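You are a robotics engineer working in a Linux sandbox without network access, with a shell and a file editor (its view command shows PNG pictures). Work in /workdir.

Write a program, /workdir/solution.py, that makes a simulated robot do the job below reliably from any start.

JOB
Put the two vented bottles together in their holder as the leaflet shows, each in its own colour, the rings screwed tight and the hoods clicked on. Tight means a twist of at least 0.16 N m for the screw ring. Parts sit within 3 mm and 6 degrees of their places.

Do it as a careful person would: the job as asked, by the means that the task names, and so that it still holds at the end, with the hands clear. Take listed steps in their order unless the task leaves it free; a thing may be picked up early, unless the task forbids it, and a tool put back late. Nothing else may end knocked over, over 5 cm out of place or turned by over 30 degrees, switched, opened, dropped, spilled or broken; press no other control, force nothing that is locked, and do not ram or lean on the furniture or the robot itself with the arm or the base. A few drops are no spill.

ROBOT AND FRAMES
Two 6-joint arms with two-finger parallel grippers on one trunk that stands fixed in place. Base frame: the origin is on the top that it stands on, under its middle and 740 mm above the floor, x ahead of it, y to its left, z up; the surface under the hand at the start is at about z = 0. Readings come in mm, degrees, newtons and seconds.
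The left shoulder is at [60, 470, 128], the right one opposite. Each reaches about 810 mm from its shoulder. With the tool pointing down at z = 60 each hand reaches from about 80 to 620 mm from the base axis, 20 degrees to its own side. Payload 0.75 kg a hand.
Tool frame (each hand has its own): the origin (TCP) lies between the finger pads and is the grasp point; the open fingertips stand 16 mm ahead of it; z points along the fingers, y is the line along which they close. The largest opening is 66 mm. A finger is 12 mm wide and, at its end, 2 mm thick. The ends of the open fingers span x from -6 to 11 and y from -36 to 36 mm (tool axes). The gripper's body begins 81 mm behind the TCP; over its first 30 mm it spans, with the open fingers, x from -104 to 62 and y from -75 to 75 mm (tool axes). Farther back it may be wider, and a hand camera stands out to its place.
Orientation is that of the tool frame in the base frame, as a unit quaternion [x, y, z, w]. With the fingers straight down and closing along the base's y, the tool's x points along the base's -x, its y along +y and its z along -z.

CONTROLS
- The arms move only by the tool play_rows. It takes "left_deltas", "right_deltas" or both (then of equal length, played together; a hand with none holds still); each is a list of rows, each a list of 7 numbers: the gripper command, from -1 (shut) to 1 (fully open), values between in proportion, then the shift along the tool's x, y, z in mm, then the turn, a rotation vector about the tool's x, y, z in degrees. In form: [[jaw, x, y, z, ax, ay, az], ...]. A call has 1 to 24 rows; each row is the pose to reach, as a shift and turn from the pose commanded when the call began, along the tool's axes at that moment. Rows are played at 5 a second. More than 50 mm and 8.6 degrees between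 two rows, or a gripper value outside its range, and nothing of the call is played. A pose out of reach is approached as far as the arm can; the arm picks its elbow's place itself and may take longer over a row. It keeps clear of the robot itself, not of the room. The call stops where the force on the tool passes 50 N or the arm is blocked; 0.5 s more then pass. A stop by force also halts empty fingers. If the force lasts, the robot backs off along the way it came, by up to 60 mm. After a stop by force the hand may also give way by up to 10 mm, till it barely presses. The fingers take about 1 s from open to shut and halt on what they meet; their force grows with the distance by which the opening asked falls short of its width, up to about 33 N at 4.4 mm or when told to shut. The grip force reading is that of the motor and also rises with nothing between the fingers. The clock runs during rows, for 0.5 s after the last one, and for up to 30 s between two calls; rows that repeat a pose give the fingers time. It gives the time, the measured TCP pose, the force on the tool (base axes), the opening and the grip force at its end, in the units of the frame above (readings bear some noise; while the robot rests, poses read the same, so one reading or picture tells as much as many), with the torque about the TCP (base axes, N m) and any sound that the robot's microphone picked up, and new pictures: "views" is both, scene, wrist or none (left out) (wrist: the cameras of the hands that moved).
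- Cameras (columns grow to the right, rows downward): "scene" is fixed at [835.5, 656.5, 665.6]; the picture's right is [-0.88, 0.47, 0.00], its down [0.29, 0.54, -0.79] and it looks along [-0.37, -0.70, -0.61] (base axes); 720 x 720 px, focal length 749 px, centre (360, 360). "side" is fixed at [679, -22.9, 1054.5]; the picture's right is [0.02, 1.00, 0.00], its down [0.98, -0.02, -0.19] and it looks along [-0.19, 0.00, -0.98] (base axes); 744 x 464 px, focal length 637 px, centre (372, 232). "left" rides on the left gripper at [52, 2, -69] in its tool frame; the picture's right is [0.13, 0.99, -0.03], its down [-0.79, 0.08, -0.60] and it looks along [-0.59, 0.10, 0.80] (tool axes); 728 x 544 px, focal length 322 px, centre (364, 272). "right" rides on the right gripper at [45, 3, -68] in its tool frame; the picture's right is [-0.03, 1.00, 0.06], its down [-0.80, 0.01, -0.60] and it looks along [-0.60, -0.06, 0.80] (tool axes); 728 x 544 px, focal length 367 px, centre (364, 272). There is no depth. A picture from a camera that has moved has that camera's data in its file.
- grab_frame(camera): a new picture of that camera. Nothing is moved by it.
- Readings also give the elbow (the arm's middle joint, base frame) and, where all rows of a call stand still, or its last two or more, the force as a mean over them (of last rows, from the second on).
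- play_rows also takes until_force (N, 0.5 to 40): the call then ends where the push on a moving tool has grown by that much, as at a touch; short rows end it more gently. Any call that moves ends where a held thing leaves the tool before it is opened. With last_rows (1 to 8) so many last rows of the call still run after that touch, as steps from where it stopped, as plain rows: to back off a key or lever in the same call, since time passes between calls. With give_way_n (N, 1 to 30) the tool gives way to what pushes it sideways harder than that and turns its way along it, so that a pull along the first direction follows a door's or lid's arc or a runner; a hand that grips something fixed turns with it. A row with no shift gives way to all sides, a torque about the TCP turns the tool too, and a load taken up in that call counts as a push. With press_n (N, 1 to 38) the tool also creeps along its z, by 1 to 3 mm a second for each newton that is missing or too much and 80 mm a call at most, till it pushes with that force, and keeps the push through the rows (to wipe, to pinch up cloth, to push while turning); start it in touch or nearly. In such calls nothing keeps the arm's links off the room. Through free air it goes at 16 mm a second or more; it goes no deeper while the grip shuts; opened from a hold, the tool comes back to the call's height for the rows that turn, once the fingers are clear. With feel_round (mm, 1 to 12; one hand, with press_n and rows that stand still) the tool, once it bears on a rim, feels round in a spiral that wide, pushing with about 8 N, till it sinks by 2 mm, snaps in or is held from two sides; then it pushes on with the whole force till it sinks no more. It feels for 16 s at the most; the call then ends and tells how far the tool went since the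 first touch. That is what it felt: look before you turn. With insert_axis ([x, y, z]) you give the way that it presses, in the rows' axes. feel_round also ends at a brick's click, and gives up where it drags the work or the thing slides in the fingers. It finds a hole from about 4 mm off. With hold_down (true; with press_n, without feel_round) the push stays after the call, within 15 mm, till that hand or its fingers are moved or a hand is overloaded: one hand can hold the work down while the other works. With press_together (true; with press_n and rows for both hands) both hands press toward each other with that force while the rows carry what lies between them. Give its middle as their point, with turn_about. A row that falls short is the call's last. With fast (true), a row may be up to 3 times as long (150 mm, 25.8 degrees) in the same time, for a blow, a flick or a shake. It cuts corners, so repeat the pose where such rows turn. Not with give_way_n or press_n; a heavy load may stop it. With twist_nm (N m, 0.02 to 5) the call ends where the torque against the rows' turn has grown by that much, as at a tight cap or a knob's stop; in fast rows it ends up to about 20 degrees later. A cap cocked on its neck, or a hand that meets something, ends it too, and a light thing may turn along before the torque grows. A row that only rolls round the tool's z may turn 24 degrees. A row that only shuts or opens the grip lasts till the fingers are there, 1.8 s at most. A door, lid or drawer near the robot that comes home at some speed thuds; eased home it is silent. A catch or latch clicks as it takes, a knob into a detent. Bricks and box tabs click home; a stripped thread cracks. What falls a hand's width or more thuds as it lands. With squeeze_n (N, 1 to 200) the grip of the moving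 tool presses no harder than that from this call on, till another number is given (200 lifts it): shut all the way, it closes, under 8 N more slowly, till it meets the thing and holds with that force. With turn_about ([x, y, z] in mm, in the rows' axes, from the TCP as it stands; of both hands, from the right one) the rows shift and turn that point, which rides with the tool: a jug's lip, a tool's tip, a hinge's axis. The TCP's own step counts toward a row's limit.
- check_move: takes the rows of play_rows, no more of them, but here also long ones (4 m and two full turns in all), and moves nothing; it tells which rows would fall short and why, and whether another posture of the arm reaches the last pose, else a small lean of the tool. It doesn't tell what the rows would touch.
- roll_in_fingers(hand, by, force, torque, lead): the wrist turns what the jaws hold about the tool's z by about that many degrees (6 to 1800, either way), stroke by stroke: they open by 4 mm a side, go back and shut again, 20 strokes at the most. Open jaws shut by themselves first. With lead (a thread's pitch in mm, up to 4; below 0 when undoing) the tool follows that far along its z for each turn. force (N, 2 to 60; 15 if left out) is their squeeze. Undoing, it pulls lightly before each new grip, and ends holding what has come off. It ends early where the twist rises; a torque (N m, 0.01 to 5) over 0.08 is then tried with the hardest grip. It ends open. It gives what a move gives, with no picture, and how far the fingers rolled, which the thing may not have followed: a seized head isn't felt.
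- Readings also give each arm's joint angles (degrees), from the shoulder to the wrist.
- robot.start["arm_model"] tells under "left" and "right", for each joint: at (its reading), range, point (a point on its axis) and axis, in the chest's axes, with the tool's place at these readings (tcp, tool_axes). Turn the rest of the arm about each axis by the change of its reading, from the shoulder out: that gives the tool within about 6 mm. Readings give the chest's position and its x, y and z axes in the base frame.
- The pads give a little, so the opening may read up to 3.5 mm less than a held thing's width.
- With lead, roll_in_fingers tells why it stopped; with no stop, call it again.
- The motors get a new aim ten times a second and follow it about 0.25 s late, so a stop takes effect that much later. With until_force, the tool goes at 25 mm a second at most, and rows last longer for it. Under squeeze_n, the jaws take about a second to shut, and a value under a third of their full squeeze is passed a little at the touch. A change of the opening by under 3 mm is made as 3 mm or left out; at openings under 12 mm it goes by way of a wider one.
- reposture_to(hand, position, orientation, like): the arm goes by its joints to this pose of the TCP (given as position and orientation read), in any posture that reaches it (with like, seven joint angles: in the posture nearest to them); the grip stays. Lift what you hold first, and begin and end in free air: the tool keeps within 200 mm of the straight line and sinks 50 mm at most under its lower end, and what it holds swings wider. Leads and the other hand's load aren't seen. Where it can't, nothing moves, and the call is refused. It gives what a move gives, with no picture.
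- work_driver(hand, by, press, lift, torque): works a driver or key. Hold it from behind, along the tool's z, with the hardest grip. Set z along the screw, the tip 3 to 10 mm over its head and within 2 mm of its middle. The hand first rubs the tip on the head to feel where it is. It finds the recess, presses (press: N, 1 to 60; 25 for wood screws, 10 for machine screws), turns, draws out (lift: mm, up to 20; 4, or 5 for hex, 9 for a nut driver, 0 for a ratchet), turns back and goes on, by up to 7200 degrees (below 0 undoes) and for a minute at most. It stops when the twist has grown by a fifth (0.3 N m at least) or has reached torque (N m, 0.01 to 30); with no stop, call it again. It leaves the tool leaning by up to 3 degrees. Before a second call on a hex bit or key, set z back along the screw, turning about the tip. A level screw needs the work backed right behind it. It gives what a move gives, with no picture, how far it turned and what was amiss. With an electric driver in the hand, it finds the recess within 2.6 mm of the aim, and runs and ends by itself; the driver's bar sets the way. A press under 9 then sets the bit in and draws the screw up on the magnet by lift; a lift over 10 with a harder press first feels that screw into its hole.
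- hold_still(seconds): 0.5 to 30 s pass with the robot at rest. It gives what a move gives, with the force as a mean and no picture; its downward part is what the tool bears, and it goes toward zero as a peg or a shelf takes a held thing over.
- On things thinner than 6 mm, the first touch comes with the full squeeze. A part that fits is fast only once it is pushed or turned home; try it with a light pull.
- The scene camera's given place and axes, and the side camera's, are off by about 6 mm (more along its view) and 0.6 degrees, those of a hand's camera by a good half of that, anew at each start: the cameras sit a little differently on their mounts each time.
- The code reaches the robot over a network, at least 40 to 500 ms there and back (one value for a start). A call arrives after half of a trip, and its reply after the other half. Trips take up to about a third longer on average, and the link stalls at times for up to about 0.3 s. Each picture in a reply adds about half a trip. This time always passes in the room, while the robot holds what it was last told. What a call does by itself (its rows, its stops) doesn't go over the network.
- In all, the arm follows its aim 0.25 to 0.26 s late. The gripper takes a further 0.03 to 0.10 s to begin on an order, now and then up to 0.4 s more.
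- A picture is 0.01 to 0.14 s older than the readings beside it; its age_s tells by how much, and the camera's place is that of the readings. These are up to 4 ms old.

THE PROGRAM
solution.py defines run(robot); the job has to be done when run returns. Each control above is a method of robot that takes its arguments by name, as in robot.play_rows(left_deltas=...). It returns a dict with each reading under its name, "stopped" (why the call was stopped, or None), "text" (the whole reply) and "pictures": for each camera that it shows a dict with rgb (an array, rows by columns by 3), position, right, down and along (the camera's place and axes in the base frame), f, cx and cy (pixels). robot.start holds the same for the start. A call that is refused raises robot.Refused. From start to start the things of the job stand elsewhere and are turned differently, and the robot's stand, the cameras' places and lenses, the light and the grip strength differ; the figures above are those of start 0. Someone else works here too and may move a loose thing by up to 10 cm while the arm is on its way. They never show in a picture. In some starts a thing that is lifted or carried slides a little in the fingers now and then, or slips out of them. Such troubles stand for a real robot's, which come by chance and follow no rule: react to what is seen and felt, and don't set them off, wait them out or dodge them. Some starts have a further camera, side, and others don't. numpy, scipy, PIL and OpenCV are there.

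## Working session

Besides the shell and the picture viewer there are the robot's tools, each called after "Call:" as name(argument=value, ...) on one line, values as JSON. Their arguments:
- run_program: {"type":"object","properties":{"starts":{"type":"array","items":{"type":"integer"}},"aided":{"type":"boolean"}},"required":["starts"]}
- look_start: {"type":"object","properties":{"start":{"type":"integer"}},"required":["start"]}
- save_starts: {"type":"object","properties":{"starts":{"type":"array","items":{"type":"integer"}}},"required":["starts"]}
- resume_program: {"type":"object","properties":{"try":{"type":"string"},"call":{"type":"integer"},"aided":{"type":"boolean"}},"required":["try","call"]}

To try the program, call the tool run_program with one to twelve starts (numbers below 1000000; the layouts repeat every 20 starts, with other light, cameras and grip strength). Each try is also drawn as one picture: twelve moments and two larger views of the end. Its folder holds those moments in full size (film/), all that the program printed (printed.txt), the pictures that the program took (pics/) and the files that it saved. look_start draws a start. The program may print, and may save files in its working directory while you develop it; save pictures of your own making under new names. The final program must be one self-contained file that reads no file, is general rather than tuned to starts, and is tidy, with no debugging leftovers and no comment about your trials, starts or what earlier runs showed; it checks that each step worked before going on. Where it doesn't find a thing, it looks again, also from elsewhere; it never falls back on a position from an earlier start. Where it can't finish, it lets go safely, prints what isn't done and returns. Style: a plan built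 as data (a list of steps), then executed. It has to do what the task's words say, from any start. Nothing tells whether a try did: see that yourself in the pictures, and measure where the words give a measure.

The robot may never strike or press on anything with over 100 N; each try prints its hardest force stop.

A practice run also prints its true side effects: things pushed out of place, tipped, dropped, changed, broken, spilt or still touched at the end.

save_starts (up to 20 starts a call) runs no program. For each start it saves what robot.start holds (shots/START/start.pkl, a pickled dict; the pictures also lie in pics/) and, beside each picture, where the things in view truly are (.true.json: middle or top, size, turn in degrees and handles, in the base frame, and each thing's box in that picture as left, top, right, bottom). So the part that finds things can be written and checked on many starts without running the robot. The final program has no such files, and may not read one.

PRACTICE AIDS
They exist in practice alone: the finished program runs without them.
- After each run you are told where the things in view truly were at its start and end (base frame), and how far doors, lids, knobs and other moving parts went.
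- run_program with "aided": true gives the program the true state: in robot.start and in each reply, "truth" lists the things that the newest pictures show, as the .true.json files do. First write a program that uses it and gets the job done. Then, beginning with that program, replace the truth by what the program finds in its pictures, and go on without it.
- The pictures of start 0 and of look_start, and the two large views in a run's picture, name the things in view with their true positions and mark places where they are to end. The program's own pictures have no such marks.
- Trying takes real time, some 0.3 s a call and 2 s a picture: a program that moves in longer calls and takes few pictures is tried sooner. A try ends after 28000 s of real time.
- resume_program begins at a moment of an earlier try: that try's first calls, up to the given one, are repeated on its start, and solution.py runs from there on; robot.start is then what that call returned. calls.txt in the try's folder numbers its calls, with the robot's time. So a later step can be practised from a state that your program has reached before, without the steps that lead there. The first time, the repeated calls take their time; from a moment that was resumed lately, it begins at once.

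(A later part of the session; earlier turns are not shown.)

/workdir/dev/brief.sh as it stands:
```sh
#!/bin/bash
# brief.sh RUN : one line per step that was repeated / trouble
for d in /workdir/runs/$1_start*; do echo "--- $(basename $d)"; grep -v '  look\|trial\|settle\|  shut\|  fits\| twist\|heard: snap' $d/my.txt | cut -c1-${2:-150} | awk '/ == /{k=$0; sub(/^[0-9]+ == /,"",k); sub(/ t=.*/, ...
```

Call:
run_program(starts=[21,25,26,27,28,29,30,31,32,33], aided=true)

```text
start 21: the program ran to its end; ended at 964 s after 589 calls; force stops 0; side effects: none; picture: runs/020_start21/film.png
truly, at the start (base frame, mm): twin bottle holder middle [381.0, -38.0, 8.0], turned 97.0 degrees; vented bottle middle [442.0, -393.0, 43.0], turned -134.0 degrees; vent tube middle [459.0, -328.0, 36.0], turned 153.0 degrees; latex teat middle [412.0, -257.0, 15.0], turned -153.0 degrees; vented bottle middle [317.0, 317.0, 43.0], turned -48.0 degrees; vent tube middle [312.0, 249.0, 36.0], turned -132.0 degrees; latex teat middle [323.0, 171.0, 15.0], turned 97.0 degrees; screw ring middle [387.0, 169.0, 6.0], turned -142.0 degrees; bottle hood middle [516.0, -373.0, 15.0], turned 155.0 degrees; screw ring middle [522.0, -269.0, 6.0], turned 117.0 degrees; bottle hood middle [484.0, 293.0, 12.0], turned -17.0 degrees; leaflet middle [164.0, 1.0, 125.0], turned 95.0 degrees; bottle parts tray middle [355.0, 255.0, 16.0], turned 97.0 degrees; bottle parts tray middle [478.0, -331.0, 16.0], turned 103.0 degrees
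truly, at the end (base frame, mm): twin bottle holder middle [370.0, -17.0, 8.0], turned 98.0 degrees; vented bottle middle [379.0, -69.0, 47.0], turned 172.0 degrees; vent tube middle [378.0, -69.0, 66.0], turned 166.0 degrees; latex teat middle [378.0, -69.0, 115.0], turned -166.0 degrees; vented bottle middle [363.0, 37.0, 47.0], turned -71.0 degrees; vent tube middle [363.0, 37.0, 66.0], turned 177.0 degrees; latex teat middle [363.0, 36.0, 115.0], turned 68.0 degrees; screw ring middle [379.0, -69.0, 95.0], turned 116.0 degrees; bottle hood middle [379.0, -69.0, 119.0], turned -137.0 degrees; screw ring middle [363.0, 37.0, 95.0], turned -16.0 degrees; bottle hood middle [363.0, 37.0, 119.0], turned -37.0 degrees; bottle parts tray middle [478.0, -331.0, 16.0], turned 103.0 degrees; bottle parts tray middle [370.0, 232.0, 16.0], turned 101.0 degrees; leaflet middle [164.0, 1.0, 125.0], turned 95.0 degrees

start 25: the program ran to its end; ended at 384 s after 173 calls; force stops 0; side effects: none; picture: runs/020_start25/film.png
truly, at the start (base frame, mm): twin bottle holder middle [530.0, -80.0, 13.0], turned -108.0 degrees; vented bottle middle [432.0, -452.0, 49.0], turned -117.0 degrees; vent tube middle [453.0, -376.0, 43.0], turned -16.0 degrees; latex teat middle [468.0, -276.0, 21.0], turned -21.0 degrees; vented bottle middle [514.0, 326.0, 49.0], turned 118.0 degrees; vent tube middle [436.0, 251.0, 15.0], turned -121.0 degrees; latex teat middle [477.0, 168.0, 21.0], turned 87.0 degrees; screw ring middle [558.0, 213.0, 12.0], turned -29.0 degrees; bottle hood middle [578.0, 279.0, 21.0], turned 109.0 degrees; screw ring middle [547.0, -308.0, 12.0], turned -91.0 degrees; bottle hood middle [534.0, -422.0, 21.0], turned 109.0 degrees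; leaflet middle [264.0, -14.0, 131.0], turned 92.0 degrees; bottle parts tray middle [503.0, -361.0, 21.0], turned 85.0 degrees
truly, at the end (base frame, mm): twin bottle holder middle [429.0, -2.0, 13.0], turned -88.0 degrees; vented bottle middle [432.0, -452.0, 49.0], turned -117.0 degrees; vent tube middle [453.0, -376.0, 43.0], turned -16.0 degrees; latex teat middle [468.0, -276.0, 21.0], turned -21.0 degrees; vented bottle middle [514.0, 326.0, 49.0], turned 118.0 degrees; vent tube middle [436.0, 251.0, 15.0], turned -121.0 degrees; latex teat middle [477.0, 168.0, 21.0], turned 87.0 degrees; screw ring middle [558.0, 213.0, 12.0], turned -29.0 degrees; bottle hood middle [578.0, 279.0, 21.0], turned 109.0 degrees; screw ring middle [547.0, -308.0, 12.0], turned -91.0 degrees; bottle hood middle [534.0, -422.0, 21.0], turned 109.0 degrees; bottle parts tray middle [503.0, -361.0, 21.0], turned 85.0 degrees; bottle parts tray middle [524.0, 247.0, 21.0], turned 87.0 degrees; leaflet middle [264.0, -14.0, 131.0], turned 92.0 degrees

start 26: the program ran to its end; ended at 1091 s after 626 calls; force stops 0; side effects: none; picture: runs/020_start26/film.png
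truly, at the start (base frame, mm): twin bottle holder middle [413.0, -51.0, 7.0], turned 86.0 degrees; vented bottle middle [411.0, -459.0, 43.0], turned -133.0 degrees; vent tube middle [403.0, -347.0, 36.0], turned -168.0 degrees; latex teat middle [388.0, -284.0, 15.0], turned 96.0 degrees; vented bottle middle [394.0, 272.0, 43.0], turned 24.0 degrees; vent tube middle [555.0, 253.0, 10.0], turned 34.0 degrees; latex teat middle [403.0, 153.0, 15.0], turned 86.0 degrees; screw ring middle [460.0, 179.0, 5.0], turned 12.0 degrees; bottle hood middle [483.0, 295.0, 15.0], turned -168.0 degrees; screw ring middle [464.0, -296.0, 5.0], turned -57.0 degrees; bottle hood middle [509.0, -388.0, 15.0], turned 68.0 degrees; leaflet middle [182.0, -92.0, 124.0], turned 81.0 degrees; bottle parts tray middle [451.0, 232.0, 15.0], turned 86.0 degrees; bottle parts tray middle [441.0, -361.0, 15.0], turned 96.0 degrees
truly, at the end (base frame, mm): twin bottle holder middle [386.0, -38.0, 7.0], turned 94.0 degrees; vented bottle middle [390.0, -94.0, 48.0], turned -166.0 degrees; vent tube middle [390.0, -93.0, 67.0], turned 144.0 degrees; latex teat middle [390.0, -93.0, 117.0], turned 49.0 degrees; vented bottle middle [382.0, 19.0, 48.0], turned -78.0 degrees; vent tube middle [382.0, 19.0, 67.0], turned -100.0 degrees; latex teat middle [381.0, 18.0, 117.0], turned -62.0 degrees; screw ring middle [390.0, -94.0, 97.0], turned -159.0 degrees; bottle hood middle [390.0, -94.0, 122.0], turned -174.0 degrees; screw ring middle [382.0, 19.0, 97.0], turned 150.0 degrees; bottle hood middle [382.0, 19.0, 122.0], turned 116.0 degrees; bottle parts tray middle [441.0, -361.0, 15.0], turned 96.0 degrees; bottle parts tray middle [451.0, 232.0, 15.0], turned 86.0 degrees; leaflet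 middle [182.0, -92.0, 124.0], turned 81.0 degrees

start 27: the program ran to its end; ended at 1097 s after 646 calls; force stops 0; side effects: none; picture: runs/020_start27/film.png
truly, at the start (base frame, mm): twin bottle holder middle [405.0, -65.0, 11.0], turned 92.0 degrees; vented bottle middle [384.0, -455.0, 46.0], turned 161.0 degrees; vent tube middle [430.0, -355.0, 40.0], turned -129.0 degrees; latex teat middle [408.0, -279.0, 18.0], turned 113.0 degrees; vented bottle middle [369.0, 313.0, 46.0], turned -130.0 degrees; vent tube middle [239.0, 300.0, 30.0], turned 128.0 degrees; latex teat middle [374.0, 138.0, 18.0], turned 92.0 degrees; screw ring middle [446.0, 161.0, 9.0], turned -169.0 degrees; bottle hood middle [442.0, 264.0, 18.0], turned 38.0 degrees; screw ring middle [482.0, -318.0, 9.0], turned 101.0 degrees; bottle hood middle [478.0, -445.0, 18.0], turned -124.0 degrees; leaflet middle [184.0, -120.0, 128.0], turned 90.0 degrees; bottle parts tray middle [414.0, 221.0, 19.0], turned 92.0 degrees; bottle parts tray middle [455.0, -376.0, 19.0], turned 85.0 degrees
truly, at the end (base frame, mm): twin bottle holder middle [377.0, -50.0, 11.0], turned 100.0 degrees; vented bottle middle [388.0, -104.0, 51.0], turned 34.0 degrees; vent tube middle [388.0, -104.0, 70.0], turned 75.0 degrees; latex teat middle [388.0, -105.0, 119.0], turned -57.0 degrees; vented bottle middle [367.0, 5.0, 51.0], turned 25.0 degrees; vent tube middle [367.0, 5.0, 70.0], turned 94.0 degrees; latex teat middle [367.0, 5.0, 119.0], turned -129.0 degrees; screw ring middle [388.0, -104.0, 100.0], turned 33.0 degrees; bottle hood middle [388.0, -104.0, 124.0], turned 43.0 degrees; screw ring middle [367.0, 5.0, 100.0], turned -69.0 degrees; bottle hood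 middle [367.0, 5.0, 124.0], turned -116.0 degrees; bottle parts tray middle [454.0, -376.0, 19.0], turned 85.0 degrees; bottle parts tray middle [414.0, 221.0, 19.0], turned 92.0 degrees; leaflet middle [184.0, -120.0, 128.0], turned 90.0 degrees

start 28: the program ran to its end; ended at 1665 s after 697 calls; force stops 0; side effects: none; picture: runs/020_start28/film.png
truly, at the start (base frame, mm): twin bottle holder middle [414.0, -69.0, 9.0], turned 85.0 degrees; vented bottle middle [488.0, 313.0, 44.0], turned -27.0 degrees; vent tube middle [387.0, -346.0, 38.0], turned -93.0 degrees; latex teat middle [376.0, -273.0, 17.0], turned 85.0 degrees; vented bottle middle [364.0, -413.0, 44.0], turned -108.0 degrees; vent tube middle [437.0, 270.0, 10.0], turned -14.0 degrees; latex teat middle [443.0, 192.0, 17.0], turned -156.0 degrees; screw ring middle [523.0, 198.0, 8.0], turned -165.0 degrees; bottle hood middle [580.0, 288.0, 17.0], turned -41.0 degrees; screw ring middle [458.0, -335.0, 8.0], turned 135.0 degrees; bottle hood middle [438.0, -404.0, 17.0], turned -167.0 degrees; bottle parts tray middle [410.0, -355.0, 17.0], turned 85.0 degrees; leaflet middle [193.0, -27.0, 127.0], turned 84.0 degrees
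truly, at the end (base frame, mm): twin bottle holder middle [405.0, -63.0, 9.0], turned 89.0 degrees; vented bottle middle [405.0, -10.0, 48.0], turned -114.0 degrees; vent tube middle [405.0, -116.0, 67.0], turned -98.0 degrees; latex teat middle [404.0, -116.0, 115.0], turned 66.0 degrees; vented bottle middle [405.0, -117.0, 48.0], turned -147.0 degrees; vent tube middle [405.0, -10.0, 67.0], turned -55.0 degrees; latex teat middle [405.0, -10.0, 115.0], turned 102.0 degrees; screw ring middle [405.0, -10.0, 96.0], turned 8.0 degrees; bottle hood middle [405.0, -10.0, 120.0], turned -63.0 degrees; screw ring middle [405.0, -117.0, 96.0], turned -53.0 degrees; bottle hood middle [405.0, -117.0, 120.0], turned -168.0 degrees; bottle parts tray middle [410.0, -354.0, 17.0], turned 85.0 degrees; bottle parts tray middle [499.0, 231.0, 17.0], turned 75.0 degrees; leaflet middle [193.0, -27.0, 127.0], turned 84.0 degrees

start 29: the program ran to its end; ended at 963 s after 643 calls; force stops 0; side effects: none; picture: runs/020_start29/film.png
truly, at the start (base frame, mm): twin bottle holder middle [477.0, -16.0, 11.0], turned 96.0 degrees; vented bottle middle [470.0, 369.0, 49.0], turned 100.0 degrees; vent tube middle [509.0, -308.0, 42.0], turned -165.0 degrees; latex teat middle [539.0, -199.0, 19.0], turned -172.0 degrees; vented bottle middle [516.0, -371.0, 49.0], turned 127.0 degrees; vent tube middle [397.0, 243.0, 42.0], turned -125.0 degrees; latex teat middle [443.0, 195.0, 19.0], turned 72.0 degrees; screw ring middle [483.0, 252.0, 10.0], turned 98.0 degrees; bottle hood middle [625.0, -355.0, 19.0], turned 141.0 degrees; screw ring middle [613.0, -227.0, 10.0], turned -26.0 degrees; bottle hood middle [598.0, 376.0, 15.0], turned 142.0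 degrees; leaflet middle [252.0, -62.0, 128.0], turned 96.0 degrees; bottle parts tray middle [573.0, -291.0, 20.0], turned 95.0 degrees; bottle parts tray middle [466.0, 270.0, 20.0], turned 108.0 degrees
truly, at the end (base frame, mm): twin bottle holder middle [458.0, -9.0, 11.0], turned 105.0 degrees; vented bottle middle [474.0, -66.0, 54.0], turned -159.0 degrees; vent tube middle [474.0, -67.0, 75.0], turned 69.0 degrees; latex teat middle [474.0, -67.0, 127.0], turned 74.0 degrees; vented bottle middle [444.0, 47.0, 54.0], turned 11.0 degrees; vent tube middle [443.0, 47.0, 75.0], turned 98.0 degrees; latex teat middle [444.0, 47.0, 127.0], turned -122.0 degrees; screw ring middle [474.0, -66.0, 106.0], turned -89.0 degrees; bottle hood middle [474.0, -66.0, 132.0], turned 168.0 degrees; screw ring middle [444.0, 47.0, 106.0], turned 169.0 degrees; bottle hood middle [444.0, 47.0, 132.0], turned 130.0 degrees; bottle parts tray middle [464.0, 273.0, 20.0], turned 107.0 degrees; bottle parts tray middle [573.0, -291.0, 20.0], turned 95.0 degrees; leaflet middle [246.0, -64.0, 128.0], turned 98.0 degrees

start 30: the program ran to its end; ended at 943 s after 628 calls; force stops 0; side effects: none; picture: runs/020_start30/film.png
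truly, at the start (base frame, mm): twin bottle holder middle [444.0, -7.0, 9.0], turned 93.0 degrees; vented bottle middle [385.0, 364.0, 46.0], turned -100.0 degrees; vent tube middle [490.0, -316.0, 39.0], turned 72.0 degrees; latex teat middle [473.0, -231.0, 17.0], turned -144.0 degrees; vented bottle middle [478.0, -381.0, 46.0], turned -124.0 degrees; vent tube middle [573.0, 324.0, 7.0], turned 176.0 degrees; latex teat middle [409.0, 194.0, 17.0], turned 93.0 degrees; screw ring middle [548.0, -225.0, 8.0], turned 140.0 degrees; bottle hood middle [465.0, 326.0, 17.0], turned -172.0 degrees; screw ring middle [486.0, 230.0, 8.0], turned 168.0 degrees; bottle hood middle [556.0, -317.0, 17.0], turned -152.0 degrees; leaflet middle [216.0, 17.0, 126.0], turned 100.0 degrees; bottle parts tray middle [526.0, -292.0, 18.0], turned 103.0 degrees; bottle parts tray middle [449.0, 279.0, 18.0], turned 93.0 degrees
truly, at the end (base frame, mm): twin bottle holder middle [421.0, -12.0, 9.0], turned 87.0 degrees; vented bottle middle [417.0, -69.0, 51.0], turned -179.0 degrees; vent tube middle [417.0, -68.0, 71.0], turned 2.0 degrees; latex teat middle [417.0, -69.0, 121.0], turned 142.0 degrees; vented bottle middle [426.0, 45.0, 51.0], turned 102.0 degrees; vent tube middle [426.0, 44.0, 71.0], turned -122.0 degrees; latex teat middle [425.0, 44.0, 121.0], turned -54.0 degrees; screw ring middle [417.0, -69.0, 101.0], turned 102.0 degrees; bottle hood middle [417.0, -69.0, 126.0], turned 128.0 degrees; screw ring middle [426.0, 45.0, 101.0], turned -40.0 degrees; bottle hood middle [426.0, 45.0, 126.0], turned -95.0 degrees; bottle parts tray middle [449.0, 279.0, 18.0], turned 93.0 degrees; bottle parts tray middle [526.0, -292.0, 18.0], turned 103.0 degrees;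 leaflet middle [216.0, 17.0, 126.0], turned 100.0 degrees

start 31: the program ran to its end; ended at 676 s after 421 calls; force stops 0; side effects: vb ring orange is still touched; vb tray orange was pushed out of place; picture: runs/020_start31/film.png
truly, at the start (base frame, mm): twin bottle holder middle [411.0, 8.0, 15.0], turned 91.0 degrees; vented bottle middle [424.0, -376.0, 51.0], turned -77.0 degrees; vent tube middle [402.0, -308.0, 44.0], turned -35.0 degrees; latex teat middle [429.0, -238.0, 22.0], turned -125.0 degrees; vented bottle middle [401.0, 363.0, 51.0], turned -20.0 degrees; vent tube middle [462.0, 291.0, 16.0], turned -74.0 degrees; latex teat middle [385.0, 211.0, 22.0], turned 91.0 degrees; screw ring middle [504.0, -248.0, 13.0], turned -25.0 degrees; bottle hood middle [516.0, -328.0, 22.0], turned 111.0 degrees; screw ring middle [521.0, 276.0, 14.0], turned 1.0 degrees; bottle hood middle [564.0, 379.0, 19.0], turned -91.0 degrees; leaflet middle [189.0, -50.0, 132.0], turned 89.0 degrees; bottle parts tray middle [427.0, 293.0, 23.0], turned 91.0 degrees; bottle parts tray middle [465.0, -300.0, 23.0], turned 85.0 degrees
truly, at the end (base frame, mm): twin bottle holder middle [395.0, -13.0, 15.0], turned 89.0 degrees; vented bottle middle [393.0, -69.0, 56.0], turned 144.0 degrees; vent tube middle [393.0, -69.0, 75.0], turned -126.0 degrees; latex teat middle [393.0, -69.0, 125.0], turned 142.0 degrees; vented bottle middle [538.0, 54.0, 25.0], turned 14.0 degrees; vent tube middle [549.0, 26.0, 13.0], turned -176.0 degrees; latex teat middle [545.0, -50.0, 11.0], turned 130.0 degrees; screw ring middle [393.0, -69.0, 105.0], turned -99.0 degrees; bottle hood middle [515.0, -329.0, 22.0], turned 111.0 degrees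; screw ring middle [399.0, 330.0, 240.0], turned -43.0 degrees; bottle hood middle [564.0, 379.0, 19.0], turned -91.0 degrees; bottle parts tray middle [350.0, 405.0, 202.0], turned 39.0 degrees; leaflet middle [145.0, -50.0, 132.0], turned 93.0 degrees; bottle parts tray middle [464.0, -300.0, 23.0], turned 85.0 degrees

start 32: the program ran to its end; ended at 999 s after 649 calls; force stops 0; side effects: none; picture: runs/020_start32/film.png
truly, at the start (base frame, mm): twin bottle holder middle [491.0, -38.0, 12.0], turned -73.0 degrees; vented bottle middle [504.0, -393.0, 48.0], turned 70.0 degrees; vent tube middle [475.0, -307.0, 41.0], turned -159.0 degrees; latex teat middle [485.0, -234.0, 20.0], turned 86.0 degrees; vented bottle middle [382.0, 321.0, 48.0], turned -47.0 degrees; vent tube middle [597.0, 253.0, 10.0], turned -36.0 degrees; latex teat middle [403.0, 169.0, 20.0], turned 94.0 degrees; screw ring middle [570.0, -266.0, 11.0], turned -48.0 degrees; bottle hood middle [432.0, 280.0, 20.0], turned -141.0 degrees; screw ring middle [501.0, 168.0, 11.0], turned 174.0 degrees; bottle hood middle [581.0, -340.0, 20.0], turned -41.0 degrees; leaflet middle [230.0, 23.0, 130.0], turned 97.0 degrees; bottle parts tray middle [439.0, 252.0, 20.0], turned 94.0 degrees
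truly, at the end (base frame, mm): twin bottle holder middle [457.0, -29.0, 12.0], turned -79.0 degrees; vented bottle middle [467.0, -84.0, 52.0], turned 162.0 degrees; vent tube middle [468.0, -83.0, 72.0], turned -78.0 degrees; latex teat middle [468.0, -83.0, 121.0], turned 151.0 degrees; vented bottle middle [447.0, 24.0, 52.0], turned 12.0 degrees; vent tube middle [447.0, 24.0, 72.0], turned 79.0 degrees; latex teat middle [447.0, 24.0, 121.0], turned 175.0 degrees; screw ring middle [467.0, -84.0, 101.0], turned 112.0 degrees; bottle hood middle [467.0, -84.0, 125.0], turned -147.0 degrees; screw ring middle [447.0, 24.0, 101.0], turned 75.0 degrees; bottle hood middle [447.0, 24.0, 125.0], turned 21.0 degrees; bottle parts tray middle [439.0, 252.0, 20.0], turned 94.0 degrees; bottle parts tray middle [523.0, -324.0, 20.0], turned 98.0 degrees; leaflet middle [230.0, 23.0, 130.0], turned 97.0 degrees

start 33: the program ran to its end; ended at 1037 s after 673 calls; force stops 0; side effects: none; picture: runs/020_start33/film.png
truly, at the start (base frame, mm): twin bottle holder middle [453.0, -45.0, 10.0], turned 86.0 degrees; vented bottle middle [518.0, 271.0, 47.0], turned -48.0 degrees; vent tube middle [391.0, -328.0, 41.0], turned -20.0 degrees; latex teat middle [412.0, -242.0, 18.0], turned 86.0 degrees; vented bottle middle [386.0, -394.0, 47.0], turned -6.0 degrees; vent tube middle [575.0, 359.0, 14.0], turned 50.0 degrees; latex teat middle [502.0, 161.0, 18.0], turned 115.0 degrees; screw ring middle [496.0, -260.0, 8.0], turned 116.0 degrees; bottle hood middle [471.0, -387.0, 18.0], turned 77.0 degrees; screw ring middle [607.0, 154.0, 8.0], turned 43.0 degrees; bottle hood middle [599.0, 280.0, 18.0], turned -116.0 degrees; bottle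 parts tray middle [451.0, -331.0, 18.0], turned 86.0 degrees; leaflet middle [231.0, -45.0, 126.0], turned 85.0 degrees
truly, at the end (base frame, mm): twin bottle holder middle [438.0, -38.0, 10.0], turned 78.0 degrees; vented bottle middle [427.0, -95.0, 52.0], turned 142.0 degrees; vent tube middle [427.0, -95.0, 73.0], turned -131.0 degrees; latex teat middle [427.0, -95.0, 125.0], turned -33.0 degrees; vented bottle middle [450.0, 19.0, 52.0], turned -163.0 degrees; vent tube middle [450.0, 19.0, 73.0], turned -177.0 degrees; latex teat middle [451.0, 19.0, 125.0], turned -58.0 degrees; screw ring middle [427.0, -95.0, 104.0], turned 0.0 degrees; bottle hood middle [427.0, -95.0, 130.0], turned 175.0 degrees; screw ring middle [450.0, 19.0, 104.0], turned -85.0 degrees; bottle hood middle [450.0, 19.0, 130.0], turned -132.0 degrees; bottle parts tray middle [451.0, -331.0, 18.0], turned 86.0 degrees; bottle parts tray middle [548.0, 233.0, 18.0], turned 91.0 degrees; leaflet middle [230.0, -44.0, 126.0], turned 85.0 degrees
```

```bash
cd /workdir; dev/brief.sh 020 130
```

```text
--- 020_start21
82   MISFIT teal bottle -331.1,-17.0,-4.4 t0.2 0.0/0.00
113   MISFIT orange bottle 286.1,4.3,-4.0 t0.1 1.0/0.96
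147   MISFIT blue vent -268.6,-43.3,-27.0 t0.5 1.5/0.95
179   MISFIT blue vent 218.8,19.4,-29.2 t0.7 1.0/0.79
212   MISFIT latex teat -190.9,-6.7,-98.9 t0.1 1.0/1.00
253   MISFIT latex teat 110.5,2.3,-98.8 t0.6 0.0/0.00
292   MISFIT teal ring 210.8,-62.1,-96.7 t1.4 0.0/0.00
395   MISFIT orange ring -325.4,-113.0,-94.2 t0.8 1.0/0.94
487   MISFIT teal hood -321.4,-90.6,-101.9 t1.2 1.0/0.79
531   MISFIT orange hood 237.2,-158.4,-105.7 t1.9 0.7/0.95
534 Trouble: the orange hood has moved
535 == fit the left hood t=899 wall=1590
535   MISFIT orange hood 164.0,-205.4,-104.9 t0.5 1.0/0.02
589 Both bottles are put together in the holder.
589 END t=961 wall=1720 cpu=135 mem=381
--- 020_start25
67 == bring the holder within reach t=186 wall=658
81 == bring the holder within reach t=213 wall=690
96 == bring the holder within reach t=241 wall=722
110 == bring the holder within reach t=268 wall=752
125 == bring the holder within reach t=296 wall=788
141 == bring the holder within reach t=325 wall=820
159 == bring the holder within reach t=356 wall=857
173 Not done: bring the holder within reach; fit the right bottle; fit the left bottle; fit the right vent; fit the left vent; fit
173 END t=383 wall=887 cpu=154 mem=386
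--- 020_start26
64   MISFIT teal bottle -373.3,-111.4,-3.8 t0.1 0.0/0.00
95   MISFIT orange bottle 240.5,9.9,-5.0 t0.1 1.2/0.95
123   MISFIT blue vent -263.2,-86.7,-25.3 t1.0 1.0/0.98
151   MISFIT blue vent 228.3,-165.1,-78.3 t87.0 1.8/0.80
191   MISFIT latex teat -203.8,-64.0,-97.4 t1.2 0.0/0.00
221   MISFIT latex teat 122.8,-13.9,-101.1 t0.4 1.2/0.85
256   MISFIT teal ring 265.0,-67.0,-101.9 t1.7 0.3/0.97
359   MISFIT orange ring -313.1,-141.0,-93.9 t0.6 1.0/0.94
464   MISFIT teal hood 386.0,-70.1,-114.7 t1.3 0.0/0.00
498   MISFIT teal hood -3.4,-0.7,3.1 t3.6 1.1/0.68
508   MISFIT teal hood -3.5,0.0,3.0 t2.1 1.2/0.61
508 Trouble: the teal hood does not sit in its place
508 == fit the right hood t=904 wall=1797
508   MISFIT teal hood -3.5,0.2,3.1 t1.7 1.2/0.61
554   MISFIT orange hood -397.2,-200.3,-105.9 t1.4 0.0/0.00
626 Both bottles are put together in the holder.
626 END t=1084 wall=2122 cpu=177 mem=387
--- 020_start27
71   MISFIT teal bottle -367.9,-11.8,-4.3 t0.1 0.0/0.00
101   MISFIT orange bottle 293.3,-21.0,-5.0 t0.3 1.0/0.98
132   MISFIT blue vent -270.3,-60.1,-24.0 t1.1 1.4/0.97
160   MISFIT blue vent 275.3,99.4,-75.9 t134.8 1.3/0.89
175 == fit the left vent t=365 wall=872
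185   MISFIT blue vent 258.8,-5.3,-71.8 t74.9 0.0/0.00
229   MISFIT latex teat -193.5,-40.6,-97.1 t0.7 0.0/0.00
263   MISFIT latex teat 118.1,-19.1,-99.4 t0.4 0.3/0.95
297   MISFIT teal ring 245.4,-93.0,-98.0 t0.9 0.3/0.96
310 == fit the right ring t=595 wall=1180
319   MISFIT teal ring 233.3,-76.6,-96.2 t0.8 0.0/0.00
420   MISFIT orange ring -341.5,-112.8,-94.6 t0.9 0.9/0.93
524   MISFIT teal hood 349.2,-90.5,-110.5 t0.8 0.0/0.00
574   MISFIT orange hood -467.7,-108.8,-106.8 t0.4 0.0/0.00
646 Both bottles are put together in the holder.
646 END t=1091 wall=2074 cpu=180 mem=388
--- 020_start28
142   MISFIT orange bottle -358.2,11.7,-4.9 t0.2 0.0/0.00
169   MISFIT orange bottle -4.9,-0.9,-0.3 t3.6 2.0/0.66
178   MISFIT teal bottle 261.9,-124.4,-4.4 t0.4 0.0/0.00
184 Trouble: the teal bottle has moved
185 == fit the left bottle t=629 wall=1214
185   MISFIT teal bottle 212.8,-145.2,-4.6 t0.1 1.0/0.00
211   MISFIT blue vent -292.4,-12.3,-17.1 t2.4 1.0/0.97
244   MISFIT blue vent 202.4,-62.8,-70.2 t77.7 1.0/0.84
289   MISFIT latex teat -216.1,-1.9,-96.8 t0.5 0.0/0.00
356   MISFIT latex teat 143.5,-74.1,-96.9 t0.2 0.0/0.00
390   MISFIT orange ring -278.9,-83.2,-94.4 t0.8 1.6/0.74
477   MISFIT teal ring 149.4,-154.4,-91.4 t0.6 1.0/0.97
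574   MISFIT orange hood -348.0,-61.5,-99.8 t0.6 1.0/0.59
622   MISFIT teal hood 237.8,-211.4,-97.9 t1.3 0.0/0.00
697 Both bottles are put together in the holder.
697 END t=1653 wall=2880 cpu=341 mem=392
--- 020_start29
69 == bring the holder within reach t=186 wall=366
92   MISFIT teal bottle 409.1,-149.4,-4.5 t0.2 0.0/0.00
127   MISFIT orange bottle -441.2,-45.7,-4.7 t0.1 1.5/0.94
157   MISFIT blue vent -258.5,-52.1,-32.7 t0.2 0.0/0.00
188   MISFIT blue vent 186.5,-52.2,-29.6 t1.3 1.0/0.67
221   MISFIT latex teat -160.9,-102.0,-105.7 t0.6 1.0/0.99
257   MISFIT latex teat 130.5,-86.9,-105.8 t0.7 1.9/0.92
290   MISFIT teal ring 292.5,-136.6,-104.5 t0.9 0.0/0.00
393   MISFIT orange ring -319.0,-169.6,-104.4 t1.3 0.0/0.00
508   MISFIT teal hood -329.5,-157.9,-114.1 t0.6 1.0/0.85
559   MISFIT orange hood 276.9,-274.9,-112.3 t2.1 0.0/0.00
643 Both bottles are put together in the holder.
643 END t=958 wall=1803 cpu=138 mem=383
--- 020_start30
67   MISFIT teal bottle 426.1,-50.5,-4.6 t0.1 0.0/0.00
97   MISFIT orange bottle -435.4,-17.3,-4.7 t0.4 1.7/0.99
100 Trouble: the orange bottle has moved
101 == fit the left bottle t=228 wall=757
101   MISFIT orange bottle -427.5,-47.4,-4.8 t0.1 1.0/0.00
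136   MISFIT blue vent -259.0,-41.8,-32.7 t0.7 0.0/0.00
166   MISFIT blue vent 267.2,-233.5,-77.7 t75.4 1.0/0.88
201   MISFIT latex teat -173.7,-38.6,-102.2 t0.1 1.4/0.98
235   MISFIT latex teat 143.4,-45.3,-101.7 t0.7 1.0/0.95
265   MISFIT teal ring -181.5,-112.7,-97.1 t0.3 1.3/0.88
359   MISFIT orange ring 167.7,-126.4,-97.1 t0.1 1.0/0.98
459   MISFIT teal hood 375.3,-122.6,-112.4 t0.9 0.0/0.00
497   MISFIT teal hood -8.8,-2.5,0.6 t2.0 1.2/0.69
506   MISFIT teal hood -6.8,-2.2,4.1 t14.9 1.5/0.81
506 Trouble: the teal hood does not sit in its place
506 == fit the right hood t=769 wall=1688
506   MISFIT teal hood -4.4,2.3,5.3 t28.4 1.5/0.81
557   MISFIT orange hood -386.2,-105.3,-108.2 t0.1 0.0/0.00
628 Both bottles are put together in the holder.
628 END t=938 wall=2011 cpu=190 mem=387
--- 020_start31
69   MISFIT teal bottle -326.3,-25.6,-4.3 t0.1 0.0/0.00
101   MISFIT orange bottle 305.4,-3.9,-5.1 t0.2 0.0/0.00
135   MISFIT blue vent -258.2,-4.0,-26.7 t0.7 1.0/1.00
163   MISFIT blue vent 230.3,-41.8,-72.2 t76.4 1.0/0.95
195   MISFIT latex teat -189.1,-30.8,-97.8 t0.8 2.0/0.91
228   MISFIT latex teat 152.1,13.5,-99.1 t1.0 1.0/0.92
260   MISFIT teal ring -199.5,-105.7,-95.4 t0.9 1.3/0.97
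355   MISFIT orange ring 218.6,-123.2,-92.0 t0.9 0.8/0.87
380 Trouble: the holder has moved
392 Trouble: the fingers missed the holder
395 == bring the holder within reach t=634 wall=1421
405 Trouble: the fingers missed the holder
408 == bring the holder within reach t=658 wall=1471
421 Traceback (most recent call last):
  File "solution.py", line 1956, in run
    try: experiment(SPY)
         ~~~~~~~~~~^^^^^
  File "solution.py", line 1975, in experiment
    execute(robot,job,steps)
    ~~~~~~~^^^^^^^^^^^^^^^^^
  File "solution.py", line 1850, in execute
    if not attempt(robot, step.act):
           ~~~~~~~^^^^^^^^^^^^^^^^^
  File "solution.py", line 1839, in attempt
    act()
    ~~~^^
  File "solution.py", line 1969, in logged
    try: act()
         ~~~^^
  File "solution.py", line 1769, in slide
    self.withdraw()
    ~~~~~~~~~~~~~^^
  File "solution.py", line 1795, in withdraw
    self.set_down(arm, GRIPS[arm.held.shape], (0, 35, 76, 90))
    ~~~~~~~~~~~~~^^^^^^^^^^^^^^^^^^^^^^^^^^^^^^^^^^^^^^^^^^^^^
TypeError: Job.set_down() takes 3 positional arguments but 4 were given

421 END t=676 wall=1522 cpu=168 mem=388
--- 020_start32
51 Trouble: the holder has moved
52 == bring the holder within reach t=160 wall=611
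55 Trouble: the holder has moved
56 == bring the holder within reach t=174 wall=625
85 == bring the holder within reach t=234 wall=697
107   MISFIT teal bottle -347.9,-22.5,-4.1 t0.2 1.0/1.00
137   MISFIT orange bottle 269.2,-44.2,-5.0 t0.1 0.0/0.00
168   MISFIT blue vent -258.7,-8.3,-26.3 t1.0 1.0/0.95
201   MISFIT blue vent 144.3,-225.7,-77.3 t76.8 1.6/0.98
242   MISFIT latex teat -187.9,-32.0,-98.2 t0.5 0.0/0.00
273   MISFIT latex teat 114.5,-35.2,-99.7 t0.4 0.9/0.95
304   MISFIT teal ring -237.7,-108.3,-94.6 t0.8 2.0/0.94
403   MISFIT orange ring 95.0,-129.9,-95.6 t0.7 1.0/0.93
512   MISFIT teal hood 324.7,-87.4,-107.9 t0.6 0.7/0.85
559   MISFIT orange hood -420.3,-103.3,-109.5 t1.4 0.0/0.00
649 Both bottles are put together in the holder.
649 END t=994 wall=2037 cpu=186 mem=384
--- 020_start33
63 == bring the holder within reach t=177 wall=523
85   MISFIT teal bottle 346.2,-89.8,-4.8 t0.2 0.0/0.00
120   MISFIT orange bottle -447.9,-56.5,-4.8 t0.1 0.4/0.83
155   MISFIT blue vent -264.4,-50.2,-33.3 t0.5 0.0/0.00
182   MISFIT blue vent 315.9,-156.8,-75.7 t83.9 1.0/0.86
215   MISFIT latex teat -178.4,-59.8,-105.4 t0.3 1.3/0.94
246   MISFIT latex teat 120.4,-91.6,-106.1 t0.5 1.0/0.85
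277   MISFIT teal ring -184.4,-146.2,-100.2 t0.4 2.0/0.95
423   MISFIT orange ring 129.1,-196.6,-101.1 t0.5 0.0/0.00
543   MISFIT teal hood -315.2,-138.7,-107.3 t0.8 1.0/0.61
588   MISFIT orange hood 251.7,-172.8,-111.8 t0.7 0.0/0.00
673 Both bottles are put together in the holder.
673 END t=1032 wall=2161 cpu=182 mem=382
```

```bash
cd /workdir && wc -l src/*
```

```text
  120 src/00_head.py
   59 src/10_kin.py
  105 src/20_shapes.py
  143 src/30_belief.py
  238 src/40_arm.py
  250 src/50_view.py
  323 src/60_world.py
  113 src/70_planner.py
  448 src/80_job.py
   62 src/90_plan.py
 1861 total
```

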